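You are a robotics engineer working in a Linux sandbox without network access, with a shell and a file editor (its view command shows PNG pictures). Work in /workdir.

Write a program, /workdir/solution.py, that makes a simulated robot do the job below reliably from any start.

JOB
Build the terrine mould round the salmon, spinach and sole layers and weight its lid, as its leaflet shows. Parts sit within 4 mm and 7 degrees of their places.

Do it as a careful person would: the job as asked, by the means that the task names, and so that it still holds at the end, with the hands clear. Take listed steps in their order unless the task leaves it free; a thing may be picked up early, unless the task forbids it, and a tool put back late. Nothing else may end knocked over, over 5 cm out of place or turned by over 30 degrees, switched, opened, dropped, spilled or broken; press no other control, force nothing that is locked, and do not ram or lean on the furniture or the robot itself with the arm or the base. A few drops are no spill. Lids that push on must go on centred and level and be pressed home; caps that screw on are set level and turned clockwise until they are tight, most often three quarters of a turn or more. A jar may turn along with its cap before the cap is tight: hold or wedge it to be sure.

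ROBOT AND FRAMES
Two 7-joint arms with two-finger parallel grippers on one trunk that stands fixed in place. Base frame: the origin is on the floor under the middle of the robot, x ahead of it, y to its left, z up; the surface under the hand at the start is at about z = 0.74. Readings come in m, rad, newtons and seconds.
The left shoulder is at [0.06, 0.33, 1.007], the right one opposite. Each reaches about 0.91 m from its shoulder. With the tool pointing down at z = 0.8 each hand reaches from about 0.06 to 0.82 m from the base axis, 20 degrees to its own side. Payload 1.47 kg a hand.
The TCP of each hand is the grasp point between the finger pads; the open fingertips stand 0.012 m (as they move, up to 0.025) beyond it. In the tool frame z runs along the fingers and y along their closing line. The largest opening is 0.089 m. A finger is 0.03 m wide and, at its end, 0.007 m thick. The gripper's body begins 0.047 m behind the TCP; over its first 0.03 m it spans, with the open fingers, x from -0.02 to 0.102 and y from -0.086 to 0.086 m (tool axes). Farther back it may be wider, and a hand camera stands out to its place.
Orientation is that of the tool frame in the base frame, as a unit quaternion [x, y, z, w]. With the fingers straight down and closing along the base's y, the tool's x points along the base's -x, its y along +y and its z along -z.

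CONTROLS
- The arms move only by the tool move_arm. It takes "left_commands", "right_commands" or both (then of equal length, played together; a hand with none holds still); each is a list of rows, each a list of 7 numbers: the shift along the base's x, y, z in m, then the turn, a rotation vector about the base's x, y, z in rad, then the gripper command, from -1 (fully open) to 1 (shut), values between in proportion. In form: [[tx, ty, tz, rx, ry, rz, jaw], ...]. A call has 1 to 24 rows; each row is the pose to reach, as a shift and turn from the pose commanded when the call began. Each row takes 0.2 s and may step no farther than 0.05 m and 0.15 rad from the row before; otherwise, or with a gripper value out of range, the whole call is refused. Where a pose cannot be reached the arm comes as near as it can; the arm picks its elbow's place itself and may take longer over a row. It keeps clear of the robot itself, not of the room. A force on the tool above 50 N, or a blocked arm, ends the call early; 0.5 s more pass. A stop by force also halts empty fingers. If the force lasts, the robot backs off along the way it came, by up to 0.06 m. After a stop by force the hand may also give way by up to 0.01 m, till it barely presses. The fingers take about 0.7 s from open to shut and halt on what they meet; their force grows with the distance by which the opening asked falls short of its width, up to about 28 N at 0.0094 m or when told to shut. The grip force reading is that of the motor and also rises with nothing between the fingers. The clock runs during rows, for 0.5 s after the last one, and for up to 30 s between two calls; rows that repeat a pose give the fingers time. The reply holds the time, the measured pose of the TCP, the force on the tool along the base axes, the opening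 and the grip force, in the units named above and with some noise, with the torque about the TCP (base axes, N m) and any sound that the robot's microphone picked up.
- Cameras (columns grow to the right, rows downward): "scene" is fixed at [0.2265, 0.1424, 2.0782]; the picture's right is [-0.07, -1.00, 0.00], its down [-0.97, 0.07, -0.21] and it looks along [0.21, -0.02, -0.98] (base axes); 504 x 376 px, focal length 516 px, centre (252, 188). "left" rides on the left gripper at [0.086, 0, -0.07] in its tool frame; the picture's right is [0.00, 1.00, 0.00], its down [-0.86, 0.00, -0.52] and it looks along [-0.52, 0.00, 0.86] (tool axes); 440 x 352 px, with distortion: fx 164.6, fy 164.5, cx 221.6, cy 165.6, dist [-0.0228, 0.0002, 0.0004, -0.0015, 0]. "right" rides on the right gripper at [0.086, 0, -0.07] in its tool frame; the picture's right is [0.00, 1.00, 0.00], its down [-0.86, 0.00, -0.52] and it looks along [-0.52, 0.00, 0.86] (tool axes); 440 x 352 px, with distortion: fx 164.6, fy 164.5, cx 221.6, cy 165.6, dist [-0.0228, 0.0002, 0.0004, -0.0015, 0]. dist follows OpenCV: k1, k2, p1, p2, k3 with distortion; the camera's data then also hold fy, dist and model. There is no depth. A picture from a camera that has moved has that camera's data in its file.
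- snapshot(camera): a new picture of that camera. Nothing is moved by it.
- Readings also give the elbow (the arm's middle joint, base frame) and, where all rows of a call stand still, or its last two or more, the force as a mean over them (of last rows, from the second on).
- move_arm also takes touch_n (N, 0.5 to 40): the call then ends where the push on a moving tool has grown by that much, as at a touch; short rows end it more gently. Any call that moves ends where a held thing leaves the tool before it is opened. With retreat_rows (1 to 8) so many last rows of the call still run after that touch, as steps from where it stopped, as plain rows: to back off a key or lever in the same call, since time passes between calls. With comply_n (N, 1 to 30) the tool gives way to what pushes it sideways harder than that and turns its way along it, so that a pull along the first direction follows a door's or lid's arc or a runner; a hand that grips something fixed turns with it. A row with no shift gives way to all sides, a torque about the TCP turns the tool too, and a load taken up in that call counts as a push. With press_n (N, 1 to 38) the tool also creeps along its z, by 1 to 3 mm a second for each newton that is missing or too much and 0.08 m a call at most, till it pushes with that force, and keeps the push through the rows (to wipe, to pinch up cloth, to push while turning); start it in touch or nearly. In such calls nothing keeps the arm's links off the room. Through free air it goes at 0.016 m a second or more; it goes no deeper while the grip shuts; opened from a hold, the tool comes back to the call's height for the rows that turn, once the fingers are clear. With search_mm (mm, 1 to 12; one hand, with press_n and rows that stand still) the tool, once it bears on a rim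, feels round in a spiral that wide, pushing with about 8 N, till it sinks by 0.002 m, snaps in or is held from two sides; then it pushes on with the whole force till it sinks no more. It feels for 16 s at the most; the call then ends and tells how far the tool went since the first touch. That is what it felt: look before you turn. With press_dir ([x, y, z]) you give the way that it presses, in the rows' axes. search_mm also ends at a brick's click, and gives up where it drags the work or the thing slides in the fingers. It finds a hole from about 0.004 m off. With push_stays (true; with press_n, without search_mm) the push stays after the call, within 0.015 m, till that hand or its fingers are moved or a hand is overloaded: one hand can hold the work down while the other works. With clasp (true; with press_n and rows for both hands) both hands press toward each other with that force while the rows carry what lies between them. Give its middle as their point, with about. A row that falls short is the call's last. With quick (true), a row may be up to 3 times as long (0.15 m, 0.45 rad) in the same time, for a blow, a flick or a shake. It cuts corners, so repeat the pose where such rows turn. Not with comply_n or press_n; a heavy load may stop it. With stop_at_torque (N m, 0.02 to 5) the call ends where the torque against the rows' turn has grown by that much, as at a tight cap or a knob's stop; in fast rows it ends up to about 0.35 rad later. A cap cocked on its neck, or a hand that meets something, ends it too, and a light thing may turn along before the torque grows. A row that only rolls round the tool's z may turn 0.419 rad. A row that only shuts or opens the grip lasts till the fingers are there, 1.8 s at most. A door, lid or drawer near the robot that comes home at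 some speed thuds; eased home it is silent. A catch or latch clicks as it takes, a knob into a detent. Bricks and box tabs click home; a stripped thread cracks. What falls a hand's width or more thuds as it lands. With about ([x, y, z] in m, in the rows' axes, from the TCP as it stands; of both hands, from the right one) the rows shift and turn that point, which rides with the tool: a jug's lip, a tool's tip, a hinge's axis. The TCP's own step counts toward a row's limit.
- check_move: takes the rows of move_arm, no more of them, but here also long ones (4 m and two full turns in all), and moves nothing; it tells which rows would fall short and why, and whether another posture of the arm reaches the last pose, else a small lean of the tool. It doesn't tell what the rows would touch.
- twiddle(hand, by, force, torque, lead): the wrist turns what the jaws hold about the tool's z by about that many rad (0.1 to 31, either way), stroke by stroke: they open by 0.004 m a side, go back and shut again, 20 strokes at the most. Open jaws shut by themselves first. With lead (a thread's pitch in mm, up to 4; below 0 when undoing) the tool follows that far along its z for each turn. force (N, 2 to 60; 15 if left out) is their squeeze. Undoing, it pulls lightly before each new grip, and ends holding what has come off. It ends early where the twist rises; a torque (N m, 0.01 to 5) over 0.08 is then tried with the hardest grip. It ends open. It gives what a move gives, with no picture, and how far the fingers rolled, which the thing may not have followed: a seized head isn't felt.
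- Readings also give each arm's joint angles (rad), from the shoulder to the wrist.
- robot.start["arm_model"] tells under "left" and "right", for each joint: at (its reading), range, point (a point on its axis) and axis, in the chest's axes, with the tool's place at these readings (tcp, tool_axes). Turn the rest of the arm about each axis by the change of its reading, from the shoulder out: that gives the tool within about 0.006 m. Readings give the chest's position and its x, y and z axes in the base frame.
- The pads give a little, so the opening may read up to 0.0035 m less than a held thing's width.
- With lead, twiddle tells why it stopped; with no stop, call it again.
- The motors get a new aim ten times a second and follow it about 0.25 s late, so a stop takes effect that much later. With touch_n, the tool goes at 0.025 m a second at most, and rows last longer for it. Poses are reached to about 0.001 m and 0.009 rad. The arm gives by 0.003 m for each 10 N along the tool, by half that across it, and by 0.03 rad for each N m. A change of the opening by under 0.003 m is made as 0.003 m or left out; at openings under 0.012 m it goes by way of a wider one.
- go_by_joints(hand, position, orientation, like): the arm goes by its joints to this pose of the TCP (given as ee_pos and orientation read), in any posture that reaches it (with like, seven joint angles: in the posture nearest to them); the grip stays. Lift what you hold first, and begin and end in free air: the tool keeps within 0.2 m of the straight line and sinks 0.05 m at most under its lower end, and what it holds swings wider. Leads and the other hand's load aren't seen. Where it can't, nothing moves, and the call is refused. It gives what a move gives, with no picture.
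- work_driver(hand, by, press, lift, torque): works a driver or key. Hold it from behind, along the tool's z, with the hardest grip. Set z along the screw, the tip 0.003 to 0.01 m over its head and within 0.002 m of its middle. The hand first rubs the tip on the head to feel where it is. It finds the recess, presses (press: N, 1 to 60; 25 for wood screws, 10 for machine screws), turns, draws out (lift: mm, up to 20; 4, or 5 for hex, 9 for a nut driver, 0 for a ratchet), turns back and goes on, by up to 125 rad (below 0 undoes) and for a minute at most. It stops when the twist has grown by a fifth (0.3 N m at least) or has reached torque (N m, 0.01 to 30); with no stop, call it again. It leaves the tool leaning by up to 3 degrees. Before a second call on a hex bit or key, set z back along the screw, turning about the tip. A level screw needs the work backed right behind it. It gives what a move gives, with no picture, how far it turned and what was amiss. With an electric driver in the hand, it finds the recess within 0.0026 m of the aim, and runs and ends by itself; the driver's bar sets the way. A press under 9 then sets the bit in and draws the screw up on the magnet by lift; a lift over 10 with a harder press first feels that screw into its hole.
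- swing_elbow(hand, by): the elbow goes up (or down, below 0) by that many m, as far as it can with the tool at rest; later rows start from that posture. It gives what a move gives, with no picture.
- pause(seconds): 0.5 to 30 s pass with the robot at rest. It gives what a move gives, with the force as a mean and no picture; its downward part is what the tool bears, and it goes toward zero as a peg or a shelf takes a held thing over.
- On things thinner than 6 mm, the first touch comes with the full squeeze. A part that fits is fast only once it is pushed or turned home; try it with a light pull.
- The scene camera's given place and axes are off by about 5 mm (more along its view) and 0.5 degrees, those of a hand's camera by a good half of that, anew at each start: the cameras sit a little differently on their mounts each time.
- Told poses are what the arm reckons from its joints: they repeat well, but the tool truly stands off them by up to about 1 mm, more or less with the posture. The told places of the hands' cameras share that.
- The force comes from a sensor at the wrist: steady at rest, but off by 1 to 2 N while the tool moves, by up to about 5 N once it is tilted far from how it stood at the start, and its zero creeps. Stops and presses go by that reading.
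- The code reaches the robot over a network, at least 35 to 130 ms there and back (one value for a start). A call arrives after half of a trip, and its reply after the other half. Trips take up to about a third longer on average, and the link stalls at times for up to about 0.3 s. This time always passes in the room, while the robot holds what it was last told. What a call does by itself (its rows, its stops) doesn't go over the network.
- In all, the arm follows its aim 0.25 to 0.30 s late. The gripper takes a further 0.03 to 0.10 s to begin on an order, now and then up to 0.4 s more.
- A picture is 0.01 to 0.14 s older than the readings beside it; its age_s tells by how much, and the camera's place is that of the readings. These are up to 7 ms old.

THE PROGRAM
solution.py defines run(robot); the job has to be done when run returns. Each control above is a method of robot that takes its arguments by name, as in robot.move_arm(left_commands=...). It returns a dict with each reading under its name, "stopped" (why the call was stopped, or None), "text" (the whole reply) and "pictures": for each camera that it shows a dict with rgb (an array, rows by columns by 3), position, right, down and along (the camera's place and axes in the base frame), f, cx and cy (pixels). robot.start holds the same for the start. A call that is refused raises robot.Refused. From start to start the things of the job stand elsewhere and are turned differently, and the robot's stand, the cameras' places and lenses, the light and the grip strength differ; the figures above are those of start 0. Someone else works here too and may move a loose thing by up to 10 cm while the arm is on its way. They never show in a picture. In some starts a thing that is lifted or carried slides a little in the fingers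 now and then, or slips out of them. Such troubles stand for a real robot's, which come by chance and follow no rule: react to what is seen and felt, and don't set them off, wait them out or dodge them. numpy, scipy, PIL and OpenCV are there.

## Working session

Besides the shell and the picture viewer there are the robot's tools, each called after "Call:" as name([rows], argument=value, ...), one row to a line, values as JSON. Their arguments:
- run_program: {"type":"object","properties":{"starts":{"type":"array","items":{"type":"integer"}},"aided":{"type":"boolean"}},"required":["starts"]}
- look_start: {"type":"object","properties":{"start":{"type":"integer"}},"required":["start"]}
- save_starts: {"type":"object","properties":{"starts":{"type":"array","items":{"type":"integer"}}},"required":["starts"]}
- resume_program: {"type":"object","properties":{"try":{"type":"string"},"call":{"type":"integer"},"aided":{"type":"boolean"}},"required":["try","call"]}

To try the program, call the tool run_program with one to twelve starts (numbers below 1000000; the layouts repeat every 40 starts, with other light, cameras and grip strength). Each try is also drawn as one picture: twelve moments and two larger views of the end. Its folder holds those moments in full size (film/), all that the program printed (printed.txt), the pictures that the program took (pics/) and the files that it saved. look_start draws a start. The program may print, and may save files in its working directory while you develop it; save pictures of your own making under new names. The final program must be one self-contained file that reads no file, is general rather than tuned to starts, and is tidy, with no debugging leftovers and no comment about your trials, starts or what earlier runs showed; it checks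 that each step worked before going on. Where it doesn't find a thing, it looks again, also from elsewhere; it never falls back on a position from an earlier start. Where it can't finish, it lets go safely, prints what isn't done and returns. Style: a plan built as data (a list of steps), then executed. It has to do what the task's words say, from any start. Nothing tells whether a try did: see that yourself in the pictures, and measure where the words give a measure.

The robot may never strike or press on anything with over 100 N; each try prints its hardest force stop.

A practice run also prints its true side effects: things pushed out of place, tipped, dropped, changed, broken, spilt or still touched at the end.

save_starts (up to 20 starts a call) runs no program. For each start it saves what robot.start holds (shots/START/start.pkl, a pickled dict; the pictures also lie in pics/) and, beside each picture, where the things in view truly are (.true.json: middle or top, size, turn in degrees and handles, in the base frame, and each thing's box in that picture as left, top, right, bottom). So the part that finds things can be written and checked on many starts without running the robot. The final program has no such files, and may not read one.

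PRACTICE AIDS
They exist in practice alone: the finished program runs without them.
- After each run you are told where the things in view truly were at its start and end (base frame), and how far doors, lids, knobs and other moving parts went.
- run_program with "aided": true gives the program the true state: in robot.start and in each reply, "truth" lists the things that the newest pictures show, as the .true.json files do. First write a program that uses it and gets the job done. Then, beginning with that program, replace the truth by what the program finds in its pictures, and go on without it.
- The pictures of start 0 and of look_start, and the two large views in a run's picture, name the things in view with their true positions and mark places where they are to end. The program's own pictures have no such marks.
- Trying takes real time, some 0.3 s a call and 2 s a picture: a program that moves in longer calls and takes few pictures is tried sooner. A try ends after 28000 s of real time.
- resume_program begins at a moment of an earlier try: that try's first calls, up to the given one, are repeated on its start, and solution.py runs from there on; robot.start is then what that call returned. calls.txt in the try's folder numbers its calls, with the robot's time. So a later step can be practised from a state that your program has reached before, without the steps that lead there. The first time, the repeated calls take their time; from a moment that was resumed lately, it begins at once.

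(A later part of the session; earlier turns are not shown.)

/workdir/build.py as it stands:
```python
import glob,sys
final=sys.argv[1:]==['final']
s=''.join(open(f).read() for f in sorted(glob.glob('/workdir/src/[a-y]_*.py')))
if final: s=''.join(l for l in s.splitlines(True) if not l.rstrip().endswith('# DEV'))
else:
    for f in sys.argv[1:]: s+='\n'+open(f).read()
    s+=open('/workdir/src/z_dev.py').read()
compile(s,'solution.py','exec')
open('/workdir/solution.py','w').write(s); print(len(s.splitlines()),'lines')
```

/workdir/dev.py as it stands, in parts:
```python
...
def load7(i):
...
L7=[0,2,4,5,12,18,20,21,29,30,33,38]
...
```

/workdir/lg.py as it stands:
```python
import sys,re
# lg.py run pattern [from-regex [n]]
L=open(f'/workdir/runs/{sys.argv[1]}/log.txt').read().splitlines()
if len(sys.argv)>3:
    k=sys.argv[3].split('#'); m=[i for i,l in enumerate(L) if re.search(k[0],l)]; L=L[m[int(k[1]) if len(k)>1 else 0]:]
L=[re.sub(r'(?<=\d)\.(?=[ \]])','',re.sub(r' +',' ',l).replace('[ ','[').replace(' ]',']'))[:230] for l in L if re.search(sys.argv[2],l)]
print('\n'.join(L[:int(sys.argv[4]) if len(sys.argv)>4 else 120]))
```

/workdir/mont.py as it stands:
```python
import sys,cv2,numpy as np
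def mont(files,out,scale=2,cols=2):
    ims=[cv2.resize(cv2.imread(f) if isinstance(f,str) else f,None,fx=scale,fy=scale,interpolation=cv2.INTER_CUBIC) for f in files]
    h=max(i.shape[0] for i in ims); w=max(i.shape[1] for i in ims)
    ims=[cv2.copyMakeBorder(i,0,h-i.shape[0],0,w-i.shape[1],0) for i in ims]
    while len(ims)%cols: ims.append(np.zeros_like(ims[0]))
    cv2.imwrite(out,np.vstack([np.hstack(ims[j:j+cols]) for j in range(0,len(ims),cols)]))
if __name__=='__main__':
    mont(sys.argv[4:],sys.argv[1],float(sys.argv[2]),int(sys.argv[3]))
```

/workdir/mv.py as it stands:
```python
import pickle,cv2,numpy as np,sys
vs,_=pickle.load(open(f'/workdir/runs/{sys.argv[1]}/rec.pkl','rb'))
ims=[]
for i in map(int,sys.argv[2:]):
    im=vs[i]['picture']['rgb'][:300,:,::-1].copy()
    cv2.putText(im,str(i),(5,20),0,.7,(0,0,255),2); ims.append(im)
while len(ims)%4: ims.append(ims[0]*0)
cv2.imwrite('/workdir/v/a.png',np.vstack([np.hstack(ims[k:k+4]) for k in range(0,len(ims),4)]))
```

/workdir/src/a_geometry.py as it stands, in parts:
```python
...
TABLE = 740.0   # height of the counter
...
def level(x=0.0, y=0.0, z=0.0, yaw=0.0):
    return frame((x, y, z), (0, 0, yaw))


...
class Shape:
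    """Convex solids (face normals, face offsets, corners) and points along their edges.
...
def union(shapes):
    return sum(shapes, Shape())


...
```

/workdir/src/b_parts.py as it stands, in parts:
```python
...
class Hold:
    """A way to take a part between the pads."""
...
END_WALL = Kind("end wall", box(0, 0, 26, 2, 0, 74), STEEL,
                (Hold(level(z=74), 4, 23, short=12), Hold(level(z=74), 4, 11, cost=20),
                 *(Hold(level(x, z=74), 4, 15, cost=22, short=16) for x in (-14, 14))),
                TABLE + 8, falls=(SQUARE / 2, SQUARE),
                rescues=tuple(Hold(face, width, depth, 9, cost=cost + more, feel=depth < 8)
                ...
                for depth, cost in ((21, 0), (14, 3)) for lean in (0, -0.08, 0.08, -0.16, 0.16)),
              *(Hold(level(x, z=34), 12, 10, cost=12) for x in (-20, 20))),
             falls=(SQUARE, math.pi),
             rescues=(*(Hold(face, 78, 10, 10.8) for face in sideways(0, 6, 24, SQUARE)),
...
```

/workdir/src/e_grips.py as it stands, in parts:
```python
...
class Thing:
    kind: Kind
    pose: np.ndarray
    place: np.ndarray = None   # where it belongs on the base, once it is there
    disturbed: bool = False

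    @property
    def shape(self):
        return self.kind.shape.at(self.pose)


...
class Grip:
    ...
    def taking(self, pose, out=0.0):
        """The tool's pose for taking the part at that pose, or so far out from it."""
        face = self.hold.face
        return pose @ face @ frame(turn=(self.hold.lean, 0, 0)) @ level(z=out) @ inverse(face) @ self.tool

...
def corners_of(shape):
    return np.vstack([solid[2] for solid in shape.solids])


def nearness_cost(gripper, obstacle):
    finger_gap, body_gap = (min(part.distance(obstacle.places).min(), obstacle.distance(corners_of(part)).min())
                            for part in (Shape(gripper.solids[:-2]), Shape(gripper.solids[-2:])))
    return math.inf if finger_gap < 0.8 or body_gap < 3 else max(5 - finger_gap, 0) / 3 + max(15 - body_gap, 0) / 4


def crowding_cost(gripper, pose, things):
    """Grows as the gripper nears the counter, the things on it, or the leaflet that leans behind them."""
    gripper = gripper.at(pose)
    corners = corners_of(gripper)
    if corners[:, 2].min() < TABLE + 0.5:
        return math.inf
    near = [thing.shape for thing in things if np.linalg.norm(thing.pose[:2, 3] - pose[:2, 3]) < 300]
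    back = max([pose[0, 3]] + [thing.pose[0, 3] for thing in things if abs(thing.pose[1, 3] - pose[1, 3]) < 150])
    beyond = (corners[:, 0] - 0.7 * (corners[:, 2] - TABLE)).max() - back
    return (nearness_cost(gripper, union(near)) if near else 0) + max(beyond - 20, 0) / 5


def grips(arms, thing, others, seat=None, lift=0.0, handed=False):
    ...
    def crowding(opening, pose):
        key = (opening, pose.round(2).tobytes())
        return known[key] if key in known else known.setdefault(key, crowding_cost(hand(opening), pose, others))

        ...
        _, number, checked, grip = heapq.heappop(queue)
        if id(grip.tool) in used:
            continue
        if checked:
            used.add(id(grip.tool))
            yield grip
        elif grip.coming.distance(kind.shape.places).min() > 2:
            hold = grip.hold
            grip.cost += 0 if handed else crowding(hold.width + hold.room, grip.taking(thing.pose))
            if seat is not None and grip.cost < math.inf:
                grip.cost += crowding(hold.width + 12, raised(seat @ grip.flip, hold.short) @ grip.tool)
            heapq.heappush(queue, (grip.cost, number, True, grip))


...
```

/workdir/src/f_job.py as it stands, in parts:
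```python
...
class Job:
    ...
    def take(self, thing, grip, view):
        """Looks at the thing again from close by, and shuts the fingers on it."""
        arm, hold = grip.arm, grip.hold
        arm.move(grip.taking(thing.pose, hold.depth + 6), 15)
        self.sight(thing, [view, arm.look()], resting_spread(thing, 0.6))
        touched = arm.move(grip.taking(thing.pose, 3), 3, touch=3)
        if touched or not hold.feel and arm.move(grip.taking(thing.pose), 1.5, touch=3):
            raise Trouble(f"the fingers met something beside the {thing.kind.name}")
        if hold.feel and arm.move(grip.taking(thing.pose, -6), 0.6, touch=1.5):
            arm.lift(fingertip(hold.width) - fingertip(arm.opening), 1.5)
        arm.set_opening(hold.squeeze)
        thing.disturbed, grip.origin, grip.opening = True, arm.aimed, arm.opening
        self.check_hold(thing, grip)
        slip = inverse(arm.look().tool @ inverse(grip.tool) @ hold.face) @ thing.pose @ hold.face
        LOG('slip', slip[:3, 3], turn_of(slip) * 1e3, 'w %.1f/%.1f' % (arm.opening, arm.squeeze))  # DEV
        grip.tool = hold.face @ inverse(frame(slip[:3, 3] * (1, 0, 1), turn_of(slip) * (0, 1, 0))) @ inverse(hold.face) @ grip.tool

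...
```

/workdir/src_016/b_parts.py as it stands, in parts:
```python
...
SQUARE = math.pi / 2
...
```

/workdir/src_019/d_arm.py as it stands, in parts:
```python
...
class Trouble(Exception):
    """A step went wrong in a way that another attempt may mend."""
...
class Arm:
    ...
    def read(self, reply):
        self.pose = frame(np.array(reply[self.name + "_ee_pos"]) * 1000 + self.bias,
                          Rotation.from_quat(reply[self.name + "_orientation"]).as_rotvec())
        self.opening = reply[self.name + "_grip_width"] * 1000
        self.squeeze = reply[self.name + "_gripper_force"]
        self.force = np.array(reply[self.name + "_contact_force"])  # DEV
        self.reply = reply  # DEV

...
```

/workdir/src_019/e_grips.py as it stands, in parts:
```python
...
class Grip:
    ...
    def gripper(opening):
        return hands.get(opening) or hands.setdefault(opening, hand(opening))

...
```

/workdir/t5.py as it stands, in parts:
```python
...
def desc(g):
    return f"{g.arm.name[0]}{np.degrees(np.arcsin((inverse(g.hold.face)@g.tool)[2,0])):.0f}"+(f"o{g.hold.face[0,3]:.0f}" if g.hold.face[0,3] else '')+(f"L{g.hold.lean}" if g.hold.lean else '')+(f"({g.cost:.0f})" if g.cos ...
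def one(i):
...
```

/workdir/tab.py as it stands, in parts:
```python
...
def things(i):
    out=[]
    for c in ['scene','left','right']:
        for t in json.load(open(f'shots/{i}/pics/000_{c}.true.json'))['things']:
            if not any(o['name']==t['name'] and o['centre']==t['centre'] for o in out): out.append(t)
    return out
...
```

```bash
cd /workdir && python3 - <<'E'
import tab,glob,json
for i in (29,38):
    print([t for t in tab.things(i) if 'leaflet' in t['name']])
from dev import *
for i in L7:
    try: print(i,[(np.round(t['centre'],3).tolist(),t['yaw'],t['size']) for t in load7(i)[2] if 'leaflet' in t['name']])
    except Exception as e: print(i,e)
E
python3 mv.py 022_start78 0 1 2 3 4 5 6 7; python3 - <<'E'
import cv2,numpy as np
a=cv2.imread('/workdir/v/a.png')
ims=[cv2.resize(cv2.imread(f'/workdir/shots/{i}/pics/000_scene.png'),(440,328)) for i in (38,2,21,0)]
cv2.imwrite('/workdir/v/a.png',np.vstack([a,np.hstack(ims)]))
E
```

```text
[{'name': 'fish terrine leaflet', 'centre': [0.856, -0.041, 0.873], 'size': [0.42, 0.193, 0.265], 'yaw': -83.0, 'tilt': 0, 'foot_top_z': [0.74, 1.005], 'box': [308, 0, 504, 180]}]
[{'name': 'fish terrine leaflet', 'centre': [0.766, -0.091, 0.873], 'size': [0.42, 0.193, 0.265], 'yaw': -88.0, 'tilt': 0, 'foot_top_z': [0.74, 1.005], 'box': [291, 27, 461, 214]}]
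0 [([0.888, 0.038, 0.873], -100.0, [0.42, 0.193, 0.265])]
2 [([0.999, -0.154, 0.873], -86.0, [0.42, 0.193, 0.265])]
4 [([0.959, -0.033, 0.873], -88.0, [0.42, 0.193, 0.265])]
5 [([0.798, -0.035, 0.873], -82.0, [0.42, 0.193, 0.265])]
12 [([0.913, -0.151, 0.873], -92.0, [0.42, 0.193, 0.265])]
18 [([0.885, 0.13, 0.873], -92.0, [0.42, 0.193, 0.265])]
20 [([0.969, -0.026, 0.873], -83.0, [0.42, 0.193, 0.265])]
21 [([0.989, 0.085, 0.873], -90.0, [0.42, 0.193, 0.265])]
29 [([0.856, -0.041, 0.873], -83.0, [0.42, 0.193, 0.265])]
30 [([0.929, 0.025, 0.873], -94.0, [0.42, 0.193, 0.265])]
33 [([0.92, -0.114, 0.873], -88.0, [0.42, 0.193, 0.265])]
38 [([0.766, -0.091, 0.873], -88.0, [0.42, 0.193, 0.265])]
```

View /workdir/v/a.png

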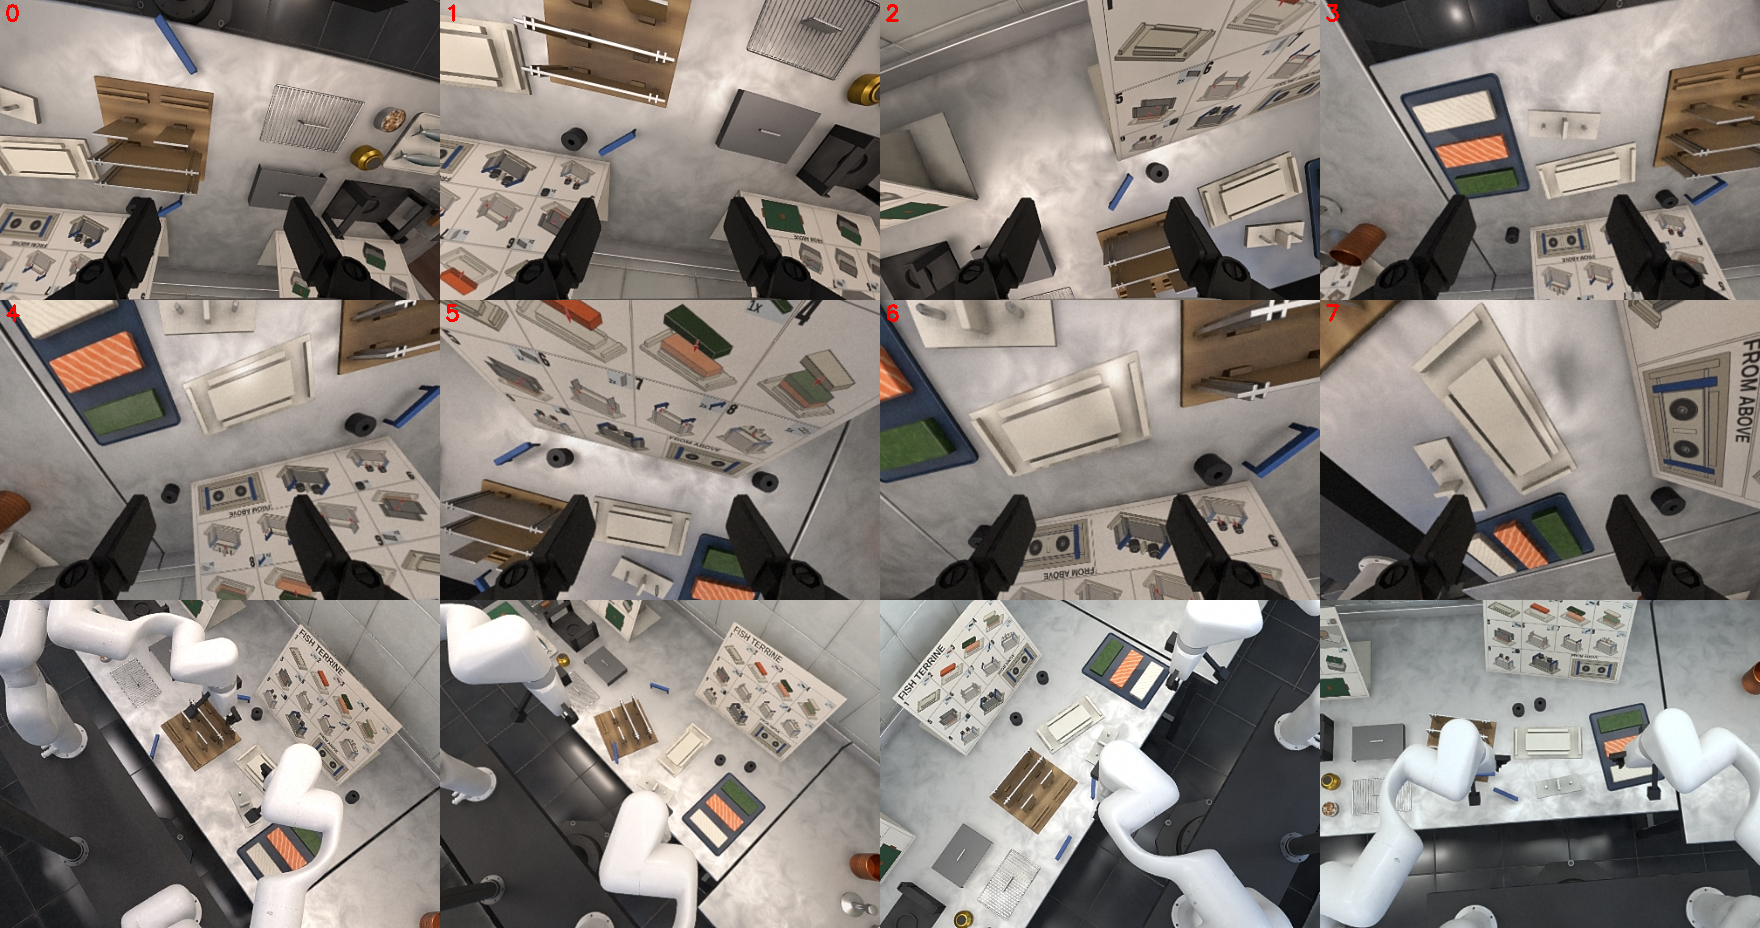

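```bash
cd /workdir && ls -d runs/*_start2 runs/*_start21 runs/*_start39 runs/*_start38; for r in runs/01*_start2; do echo $r; [ -f $r/log.txt ] && python3 lg.py ${r#runs/} 'CHOOSE (end|clamp)|TROUBLE|entry' | cut -c1-150 | tail -14; done
```

```text
runs/007_start2
runs/007_start21
runs/007_start38
runs/011_start2
runs/012_start2
runs/015_start2
runs/021_start39
runs/011_start2
runs/012_start2
runs/015_start2
CHOOSE end wall [551.1 92.8 748] [-74.5 0 8] right cost 0.9 tilt 0 depth 23
entry 74 (0, 0) None height 70.1
CHOOSE end wall [579.3 178.3 748] [74.5 0 8] right cost 10.1 tilt 50 depth 23
entry 74 (0, 0) None height 69.9
CHOOSE clamp [800.8 159.5 739.2] [-74.5 0 60] left cost 2.4 tilt 26 depth 21
entry 22 (0, 0) None height 19.4
CHOOSE clamp [496 71.1 744.2] [74.5 0 60] right cost 8.3 tilt 46 depth 21
entry 22 (0, 0) None height 18.0
TROUBLE the lid is not where it was
TROUBLE the right arm was stopped: stopped in row 5 (right hand): the held thing left the tool; the commanded pose is now the measured one
entry 25 (0, 0) False height 18.9
entry 13 (0, 0) None height 9.7
entry 20 (0, 0) None height 16.4
entry 20 (0, 0) None height 16.0
```

```bash
cd /workdir && cp -r src src_022 && python3 - <<'E'
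def sub(p,a,b):
    s=open(p).read(); assert s.count(a)==1,(p,a,s.count(a)); open(p,'w').write(s.replace(a,b))
sub('src/b_parts.py',"""                (Hold(level(z=74), 4, 23, short=12), Hold(level(z=74), 4, 11, cost=20),
""","""                (Hold(level(z=74), 4, 23, short=12), Hold(level(z=74), 4, 11, cost=20),
                 Hold(level(z=74, yaw=SQUARE), 52, 15, 10, cost=7, short=16.5),
""")
sub('src/b_parts.py',"""              *(Hold(level(x, z=34), 12, 10, cost=12) for x in (-20, 20))),
""","""              Hold(level(z=34, yaw=SQUARE), 78, 18, 10.8, cost=7),
              *(Hold(level(x, z=34), 12, 10, cost=12) for x in (-20, 20))),
""")
sub('src/e_grips.py',"""    beyond = (corners[:, 0] - 0.7 * (corners[:, 2] - TABLE)).max() - back
    return (nearness_cost(gripper, union(near)) if near else 0) + max(beyond - 20, 0) / 5
""","""    beyond = (corners_of(Shape(gripper.solids[-2:])) - (back, 0, TABLE)) @ (1, 0, -0.7)
    return (nearness_cost(gripper, union(near)) if near else 0) + max(beyond.max() + 20, 0) / 8
""")
sub('src/e_grips.py',"""    corners = corners_of(gripper)
    if corners[:, 2].min() < TABLE + 0.5:""","""    if corners_of(gripper)[:, 2].min() < TABLE + 0.5:""")
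sub('src/e_grips.py',"""    disturbed: bool = False
""","""    disturbed: bool = False
    barred: tuple = ()         # the closing lines with which the hand met something on its way to it
""")
sub('src/e_grips.py',"""            grip.cost += 0 if handed else crowding(hold.width + hold.room, grip.taking(thing.pose))
""","""            if not handed:
                pose = grip.taking(thing.pose)
                grip.cost += crowding(hold.width + hold.room, pose) + sum(3 for line in thing.barred if line @ pose[:3, 1] > 0.85)
""")
sub('src/f_job.py',"""            raise Trouble(f"the fingers met something beside the {thing.kind.name}")
""","""            thing.barred += (arm.pose[:3, 1],)
            raise Trouble(f"the hand met something beside the {thing.kind.name}")
""")
sub('t5.py',"""+(f"o{g.hold.face[0,3]:.0f}" ""","""+('E' if g.hold.width in (52,78) else '')+(f"o{g.hold.face[0,3]:.0f}" """)
E
cp o1 o2; OMP_NUM_THREADS=1 timeout 570 python3 t5.py > o1 2>&1; cat o1
```

```text
 0 l0 |r-5(7) |l0 |l0 l-5 |l-5 l0 |l0 l15 |l0 |l5(7) l15(7) | 39
 1 r-5(6) |r0(11) |r-5 |r0 r-5 |r0 r0 |r0 l0 |r0 |l-10 r-20 | 14
 2 r0 |r0 |r0 |r10 r15 |r20E(9) r0 |l40E(12) l-10 |r15 |r-15 r-5 | 7
 3 l0 |r0 |l0 |l0 l0 |l0 l0 |l-5(6) l0 |l0 |l10 r5 | 27
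 4 r0 |r0 |r0 |r25 l-10 |l5 r5 |r0 r0 |l25 |r-15 r0 | 9
 5 r0 |r-5(7) |r0 |l0 l0 |l0 l0 |l0(6) l0 |l0 |r15 l30 | 43
 6 r0(6) |r0 |r0 |l0 l0 |l0 l0 |l0 r0 |l0 |l-5 r-5 | 14
 7 r0 |r0(7) |r0 |r10 l10 |l-5 r0 |r0 r0 |r0 |r20 r15(6) | 15
 8 r0 |r-5(7) |r0 |l0 l5 |l0 l-5 |r0 l5L0.08(12) |l0 |r30 r0 | 14
 9 r0 |r0 |l0 |l0 l-5 |l0 l0 |l-10(7) l0 |r0 |l10(7) r-15 | 27
10 l0 |l-10 |l0 |l0 l0 |l0 l0 |l0 l0 |l0 |l-15 l20(7) | 36
11 r0 |r0(7) |r0 |r0 l0 |r0 l0 |r0 l0 |l0 |r5 l-10 | 20
12 r0 |r5(7) |r0 |l5 l-20 |l-10 r0 |l0 r15 |r0 |l20 r20(6) | 16
13 r0 |r0 |r0 |l-5 l0 |l0 r5 |l-15 l0 |l0 |l25 r-5 | 13
14 r0 |r0(7) |r0 |l0 l0 |l0 r15 |l30 r15 |l0 |l0 r-15(5) | 18
15 r0 |r-5(7) |r0 |l-5 l0 |l0 l0 |l0 l30 |l0 |l15(7) l-15 | 16
16 r0 |r0 |r0 |l-25 l-5 |l0 r0 |l0 r0 |r0 |r-15 r15(7) | 18
17 l0 |r-5(7) |l0 |l0 l0 |l0 l0 |l0 l-15 |r0 |l5(8) l-15 | 39
18 r0 |r0 |l0 |l0 l0 |l-5 l0 |l0 l0 |l0 |r30 l15(7) | 25
19 r0 |r5(7) |l0 |l0 l0 |l0 l0 |l0 l0 |l0 |l20(5) r5 | 32
20 r0 |r0(7) |r0 |l-15 l0 |l-15 l0 |l0 r0 |l-5 |l-15 l25 | 8
21 r-5 |r5(7) |r-10 |r50o25(13) l-5 |l5 l5 |l0 r0 |l0 |l20(9) r35 | 8
22 r0 |r0 |r0 |l0 l0 |l0 l0 |l0 l-5(6) |l0 |l30 r-5 | 13
23 l0 |l0(7) |l0 |l0 l0 |l0 l0 |r0 l0 |l0 |l-15 l15(5) | 29
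24 r0 |r-5(7) |r-5(7) |l-5 l0 |l-5 l0 |l0 r0 |r0 |r25(6) l20 | 12
25 r0 |r0(7) |r0 |l0 l15 |l-10 l0 |r0 l0 |l0 |l10(7) l20(8) | 18
26 r10 |r-10(8) |r-10 |l-20 l0 |l-15 l0 |r0 l-15 |r-10 |l-10 l20(7) | 10
27 l0 |r0 |l0 |l0 l0 |l0 l0 |l0 l-15 |l0 |l0 l20(5) | 24
28 l0 |r-5(7) |l0 |l0 l0 |l0 l0 |l-20 l0 |r0 |l0 l25 | 16
29 r0 |r0 |r0 |l0 l0 |l-10 l0 |l0 l5 |l0 |r-15 r15(6) | 35
30 r0 |r0(7) |r0 |l-15 l0 |l-15 l0 |l10E>r0 l25(8) |r0 |r10(8) r0 | 23
31 r0 |r-5(7) |r0 |l0 l0 |l0 r0 |l-10 r0 |l0 |l20 r25(5) | 21
32 r0 |r0 |r0 |l0 l0 |r0 l0 |r0 r0(7) |l0 |r15(5) l-10 | 23
33 r0 |r0(7) |r0 |r10 l20 |r-10 r0 |l-5 r0 |r0 |l-15 r-20 | 9
34 r0 |r5(7) |l0 |l0 l-5 |l-5 l0 |l0 l0 |r0 |l0 l20 | 22
35 r0 |r0(7) |r0(7) |l0 l0 |r0 l0 |r0 l0 |l0 |r0 l-5 | 11
36 r0 |r-5(7) |r-15 |l0 l0 |l-5 l0 |r0 l0 |l0 |l-20 r10(9) | 20
37 r0 |r0 |r0 |l0 l0 |l-5 l0 |r0 l15 |l0 |r-15 l20(8) | 13
38 r-5(6) |r-5 |r-5 |l-5 l0 |r0 l0 |l-15 l0 |l0 |r0 r-15 | 18
39 r0 |r0(7) |r0 |r40(6) l20 |l-10 r10 |r0 r0 |r0 |r15(10) r0 | 14
```

```bash
cd /workdir && sed -i 's|max(beyond.max() + 20, 0) / 8|(max(beyond.max() + 25, 0) / 30) ** 2|' src/e_grips.py && OMP_NUM_THREADS=1 timeout 570 python3 t5.py > o1 2>&1; python3 - <<'E'
import re
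a=open('/workdir/o2').read().splitlines(); b=open('/workdir/o1').read().splitlines()
f=lambda l:[re.sub(r'\(\d+\)','',x).strip() for x in l[3:].split('|')[:-1]]
for x,y in zip(a,b):
    d=[f'{k}: {p} -> {q}' for k,(p,q) in enumerate(zip(f(x),f(y))) if p!=q]
    if d: print(x[:2],'; '.join(d))
print(b[38])
E
```

```text
 0 1: r-10 -> r-5
 1 3: r0 l-5 -> r0 r-5; 7: l5 r10 -> l-5 r10
 2 4: l-5 r55 -> r20E r0; 5: l-25 r45 -> l-25 r15E; 7: r15 r-5 -> r-15 r-5
 3 5: l-10 l0 -> l-5 l0; 7: l5 r5 -> l10 r5
 5 5: l5 l0 -> l0 l0; 7: l10 r10 -> r20 r-5
 7 3: r10 l-10 -> r10 l10; 4: l-5 r0 -> l5 r0; 7: r5 r15 -> r15 r15
 8 7: r20 r0 -> l25 r0
 9 5: l0 l0 -> l-5 l0; 7: l15 r-5 -> l10 r-5
10 7: l5 l20 -> l-5 l20
11 7: r10 l-5 -> r15 l-5
12 3: r15 l5 -> r15 l-5
13 7: l15 r-5 -> l25 r-5
14 5: l15 r15 -> l25 r15
15 5: l0 l15 -> l0 l20; 7: l15 l0 -> l15 l-5
17 5: l0 l0 -> l0 l-5; 7: l10 l10 -> l5 l-5
18 7: r15 l15 -> r-5 l15
19 7: l15 r5 -> l20 r5
20 7: l15 l25 -> l25 l25
22 5: l0 l-10 -> l0 l-5; 7: l15 r-5 -> l25 r-10
23 7: l5 l15 -> l-5 l15
24 4: l-5 l0 -> l5 l0; 7: r25 l15 -> r25 l20
25 3: l-15 l0 -> l0 l15
26 5: r0 l0 -> r0 l-5; 7: l10 l15 -> l-10 l15
27 5: l0 l0 -> l0 l-5; 7: l0 l15 -> l0 l20
28 7: l0 r0 -> l0 r-5
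29 5: l0 l10 -> l0 l5; 7: r5 l15 -> r-5 r20
30 5: l10>r0 l25 -> l10E>r0 l25
31 1: r10 -> r-5; 5: l0 r0 -> l-5 r0; 7: l10 r20 -> l15 r25
33 4: r10 r0 -> r-10 r0; 7: l-15 r15 -> l-15 r20
34 7: l20 l5 -> l5 l15
35 1: r5 -> r0; 2: r5 -> r0
36 7: l20 r10 -> l-20 r10
37 5: r0 l5 -> r0 l10
38 0: r-5 -> r0; 5: l0 r0 -> l-5 r0; 7: r5 r5 -> r0 r-5
39 3: r40 l-20 -> r40 l20
38 r0 |r0 |r0 |l0 l0 |r0 l0 |l-5 r0 |l0 |r0 r-5 | 14
```

```bash
cd /workdir && cat > t9.py <<'E'
import t5,sys
from t5 import *
lay=t5.layout
def job(a):
    i,dx,dy=a
    def jl(i):
        T=lay(i)
        for t in T: t.pose=level(dx,dy)@t.pose
        return T
    t5.layout=jl
    return f'{dx:3d},{dy:3d} '+t5.one(i)
if __name__=='__main__':
    from multiprocessing import Pool
    for l in Pool(2).imap(job,[(i,dx,dy) for i in map(int,sys.argv[1:]) for dx,dy in ((4,3),(4,-3),(12,0))]): print(l,flush=True)
E
OMP_NUM_THREADS=1 timeout 570 python3 t9.py 2 21 39 8 26 33 20 4 16 30
```

```text
  4,  3  2 r0 |r0 |r0 |r10 r15 |l-10 r20E(9) |l-25 r15E(8) |r15 |r-20 r-5 | 10
  4, -3  2 r0 |r0 |r0 |r10 r15 |r20E(9) r0 |l-30 r15E(8) |r15 |r-20 r-5 | 8
 12,  0  2 r0 |r0 |r0 |r10 r15 |l-10 r20E(9) |l-30(5) r20E(9) |r15 |r-20 r-10 | 7
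  4,  3 21 r-10 |r10 |r-10 |r55o25(14) l0 |l5 l5 |l0 r0 |l5 |l20(7) r35 | 9
  4, -3 21 r-5 |r10 |r-10 |r55o25(14) l0 |l5 l5 |l0 r0 |l5 |l25(9) r35 | 8
 12,  0 21 r-10 |r10 |r-10 |r50o45(16) l0 |l10 l5 |l5 r0 |l5 |l25(10) r40 | 7
  4,  3 39 r0 |r0 |r0 |r40(7) l20 |l-10 r10 |r0 r0 |r0 |r15(8) r0 | 12
  4, -3 39 r0 |r0 |r0 |r35(6) l20 |l-10 r10 |r0 r0 |r0 |r15(8) r0 | 15
 12,  0 39 r0 |r0 |r0 |r35(7) l20 |l-10 r10 |r0 r0 |r0 |r20(8) r0 | 17
  4,  3  8 r0 |r-5 |r0 |l0 l0 |l0 l-5 |r0 l5L0.08(9) |l0 |l25 r0 | 13
  4, -3  8 r0 |r-5 |r0 |l0 l5 |l0 l-5 |r0 l5L0.08(9) |l0 |l25 r0 | 13
 12,  0  8 r0 |r-5 |r0 |l0 l5 |l0 l-10 |l0 l5L0.08(10) |l0 |l25 r0 | 13
  4,  3 26 r-15 |r-15(6) |r-15 |l-20 l0 |l-15 l0 |l0 l-10 |r-10 |l-15 l20(5) | 13
  4, -3 26 r-10 |r-15(5) |r-15 |l-20 l0 |l-15 l0 |r0 l-5 |r-10 |l-15 l20(5) | 10
 12,  0 26 r15 |r-15(7) |r-15 |l-25 l0 |l-15 l0 |r-5 l-5 |r-15 |l-15 l20(6) | 10
  4,  3 33 r0 |r0 |r0 |r10 l20 |r-10 r0 |l0 r0 |r0 |l-15 r20 | 9
  4, -3 33 r0 |r0 |r0 |r10 l20 |r-10 r0 |l0 r0 |r0 |l-15 r20 | 12
 12,  0 33 r0 |r0 |r0 |r15 l20 |r-10 r0 |l0 r0 |r0 |l-15 r20 | 10
  4,  3 20 r0 |r0 |r0 |l-20 l0 |l-15 l0 |l0 r0 |l-5 |l25 l25 | 10
  4, -3 20 r0 |r0 |r0 |l-20 l0 |l-15 l0 |l0 r0 |l-5 |l25 l25 | 9
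 12,  0 20 r0 |r0 |r0 |l-20 l0 |l-15 l0 |l0 r0 |l-5 |l25 l25 | 9
  4,  3  4 r0 |r0 |r0 |r25 l-10 |l-5 r5 |r0 r0 |l25 |r-15 r0 | 8
  4, -3  4 r0 |r0 |r0 |r25 l-15 |l-5 r5 |r0 r0 |l25 |r-15 r0 | 8
 12,  0  4 r0 |r0 |r0 |r25 l-15 |l-5 r5 |r0 r0 |l25 |r-15 r0 | 8
  4,  3 16 r0 |r0 |r0 |l-25 l-5 |l0 r0 |l0 r0 |r0 |r0 r15 | 15
  4, -3 16 r0 |r0 |r0 |r25 l10 |l-5 r0 |l0 r0 |r0 |r0 r15 | 12
 12,  0 16 r0 |r0 |r0 |l30 l10 |l-5 r5 |l0 r0 |r0 |r0 r15 | 12
  4,  3 30 r0 |r0 |r0 |l-15 l0 |l-15 l0 |l10E>r0 l25 |r0 |r10(5) r0 | 27
  4, -3 30 r0 |r0 |r0 |l-15 l0 |l-15 l0 |l10E>r0 l25 |r0 |r10(5) r0 | 25
 12,  0 30 r0 |r0 |r0 |l-15 l0 |l20 l0 |l10E>r0 l25 |r0 |r10(6) r0 | 26
```

```bash
cd /workdir && python3 build.py
```

```text
1291 lines
```

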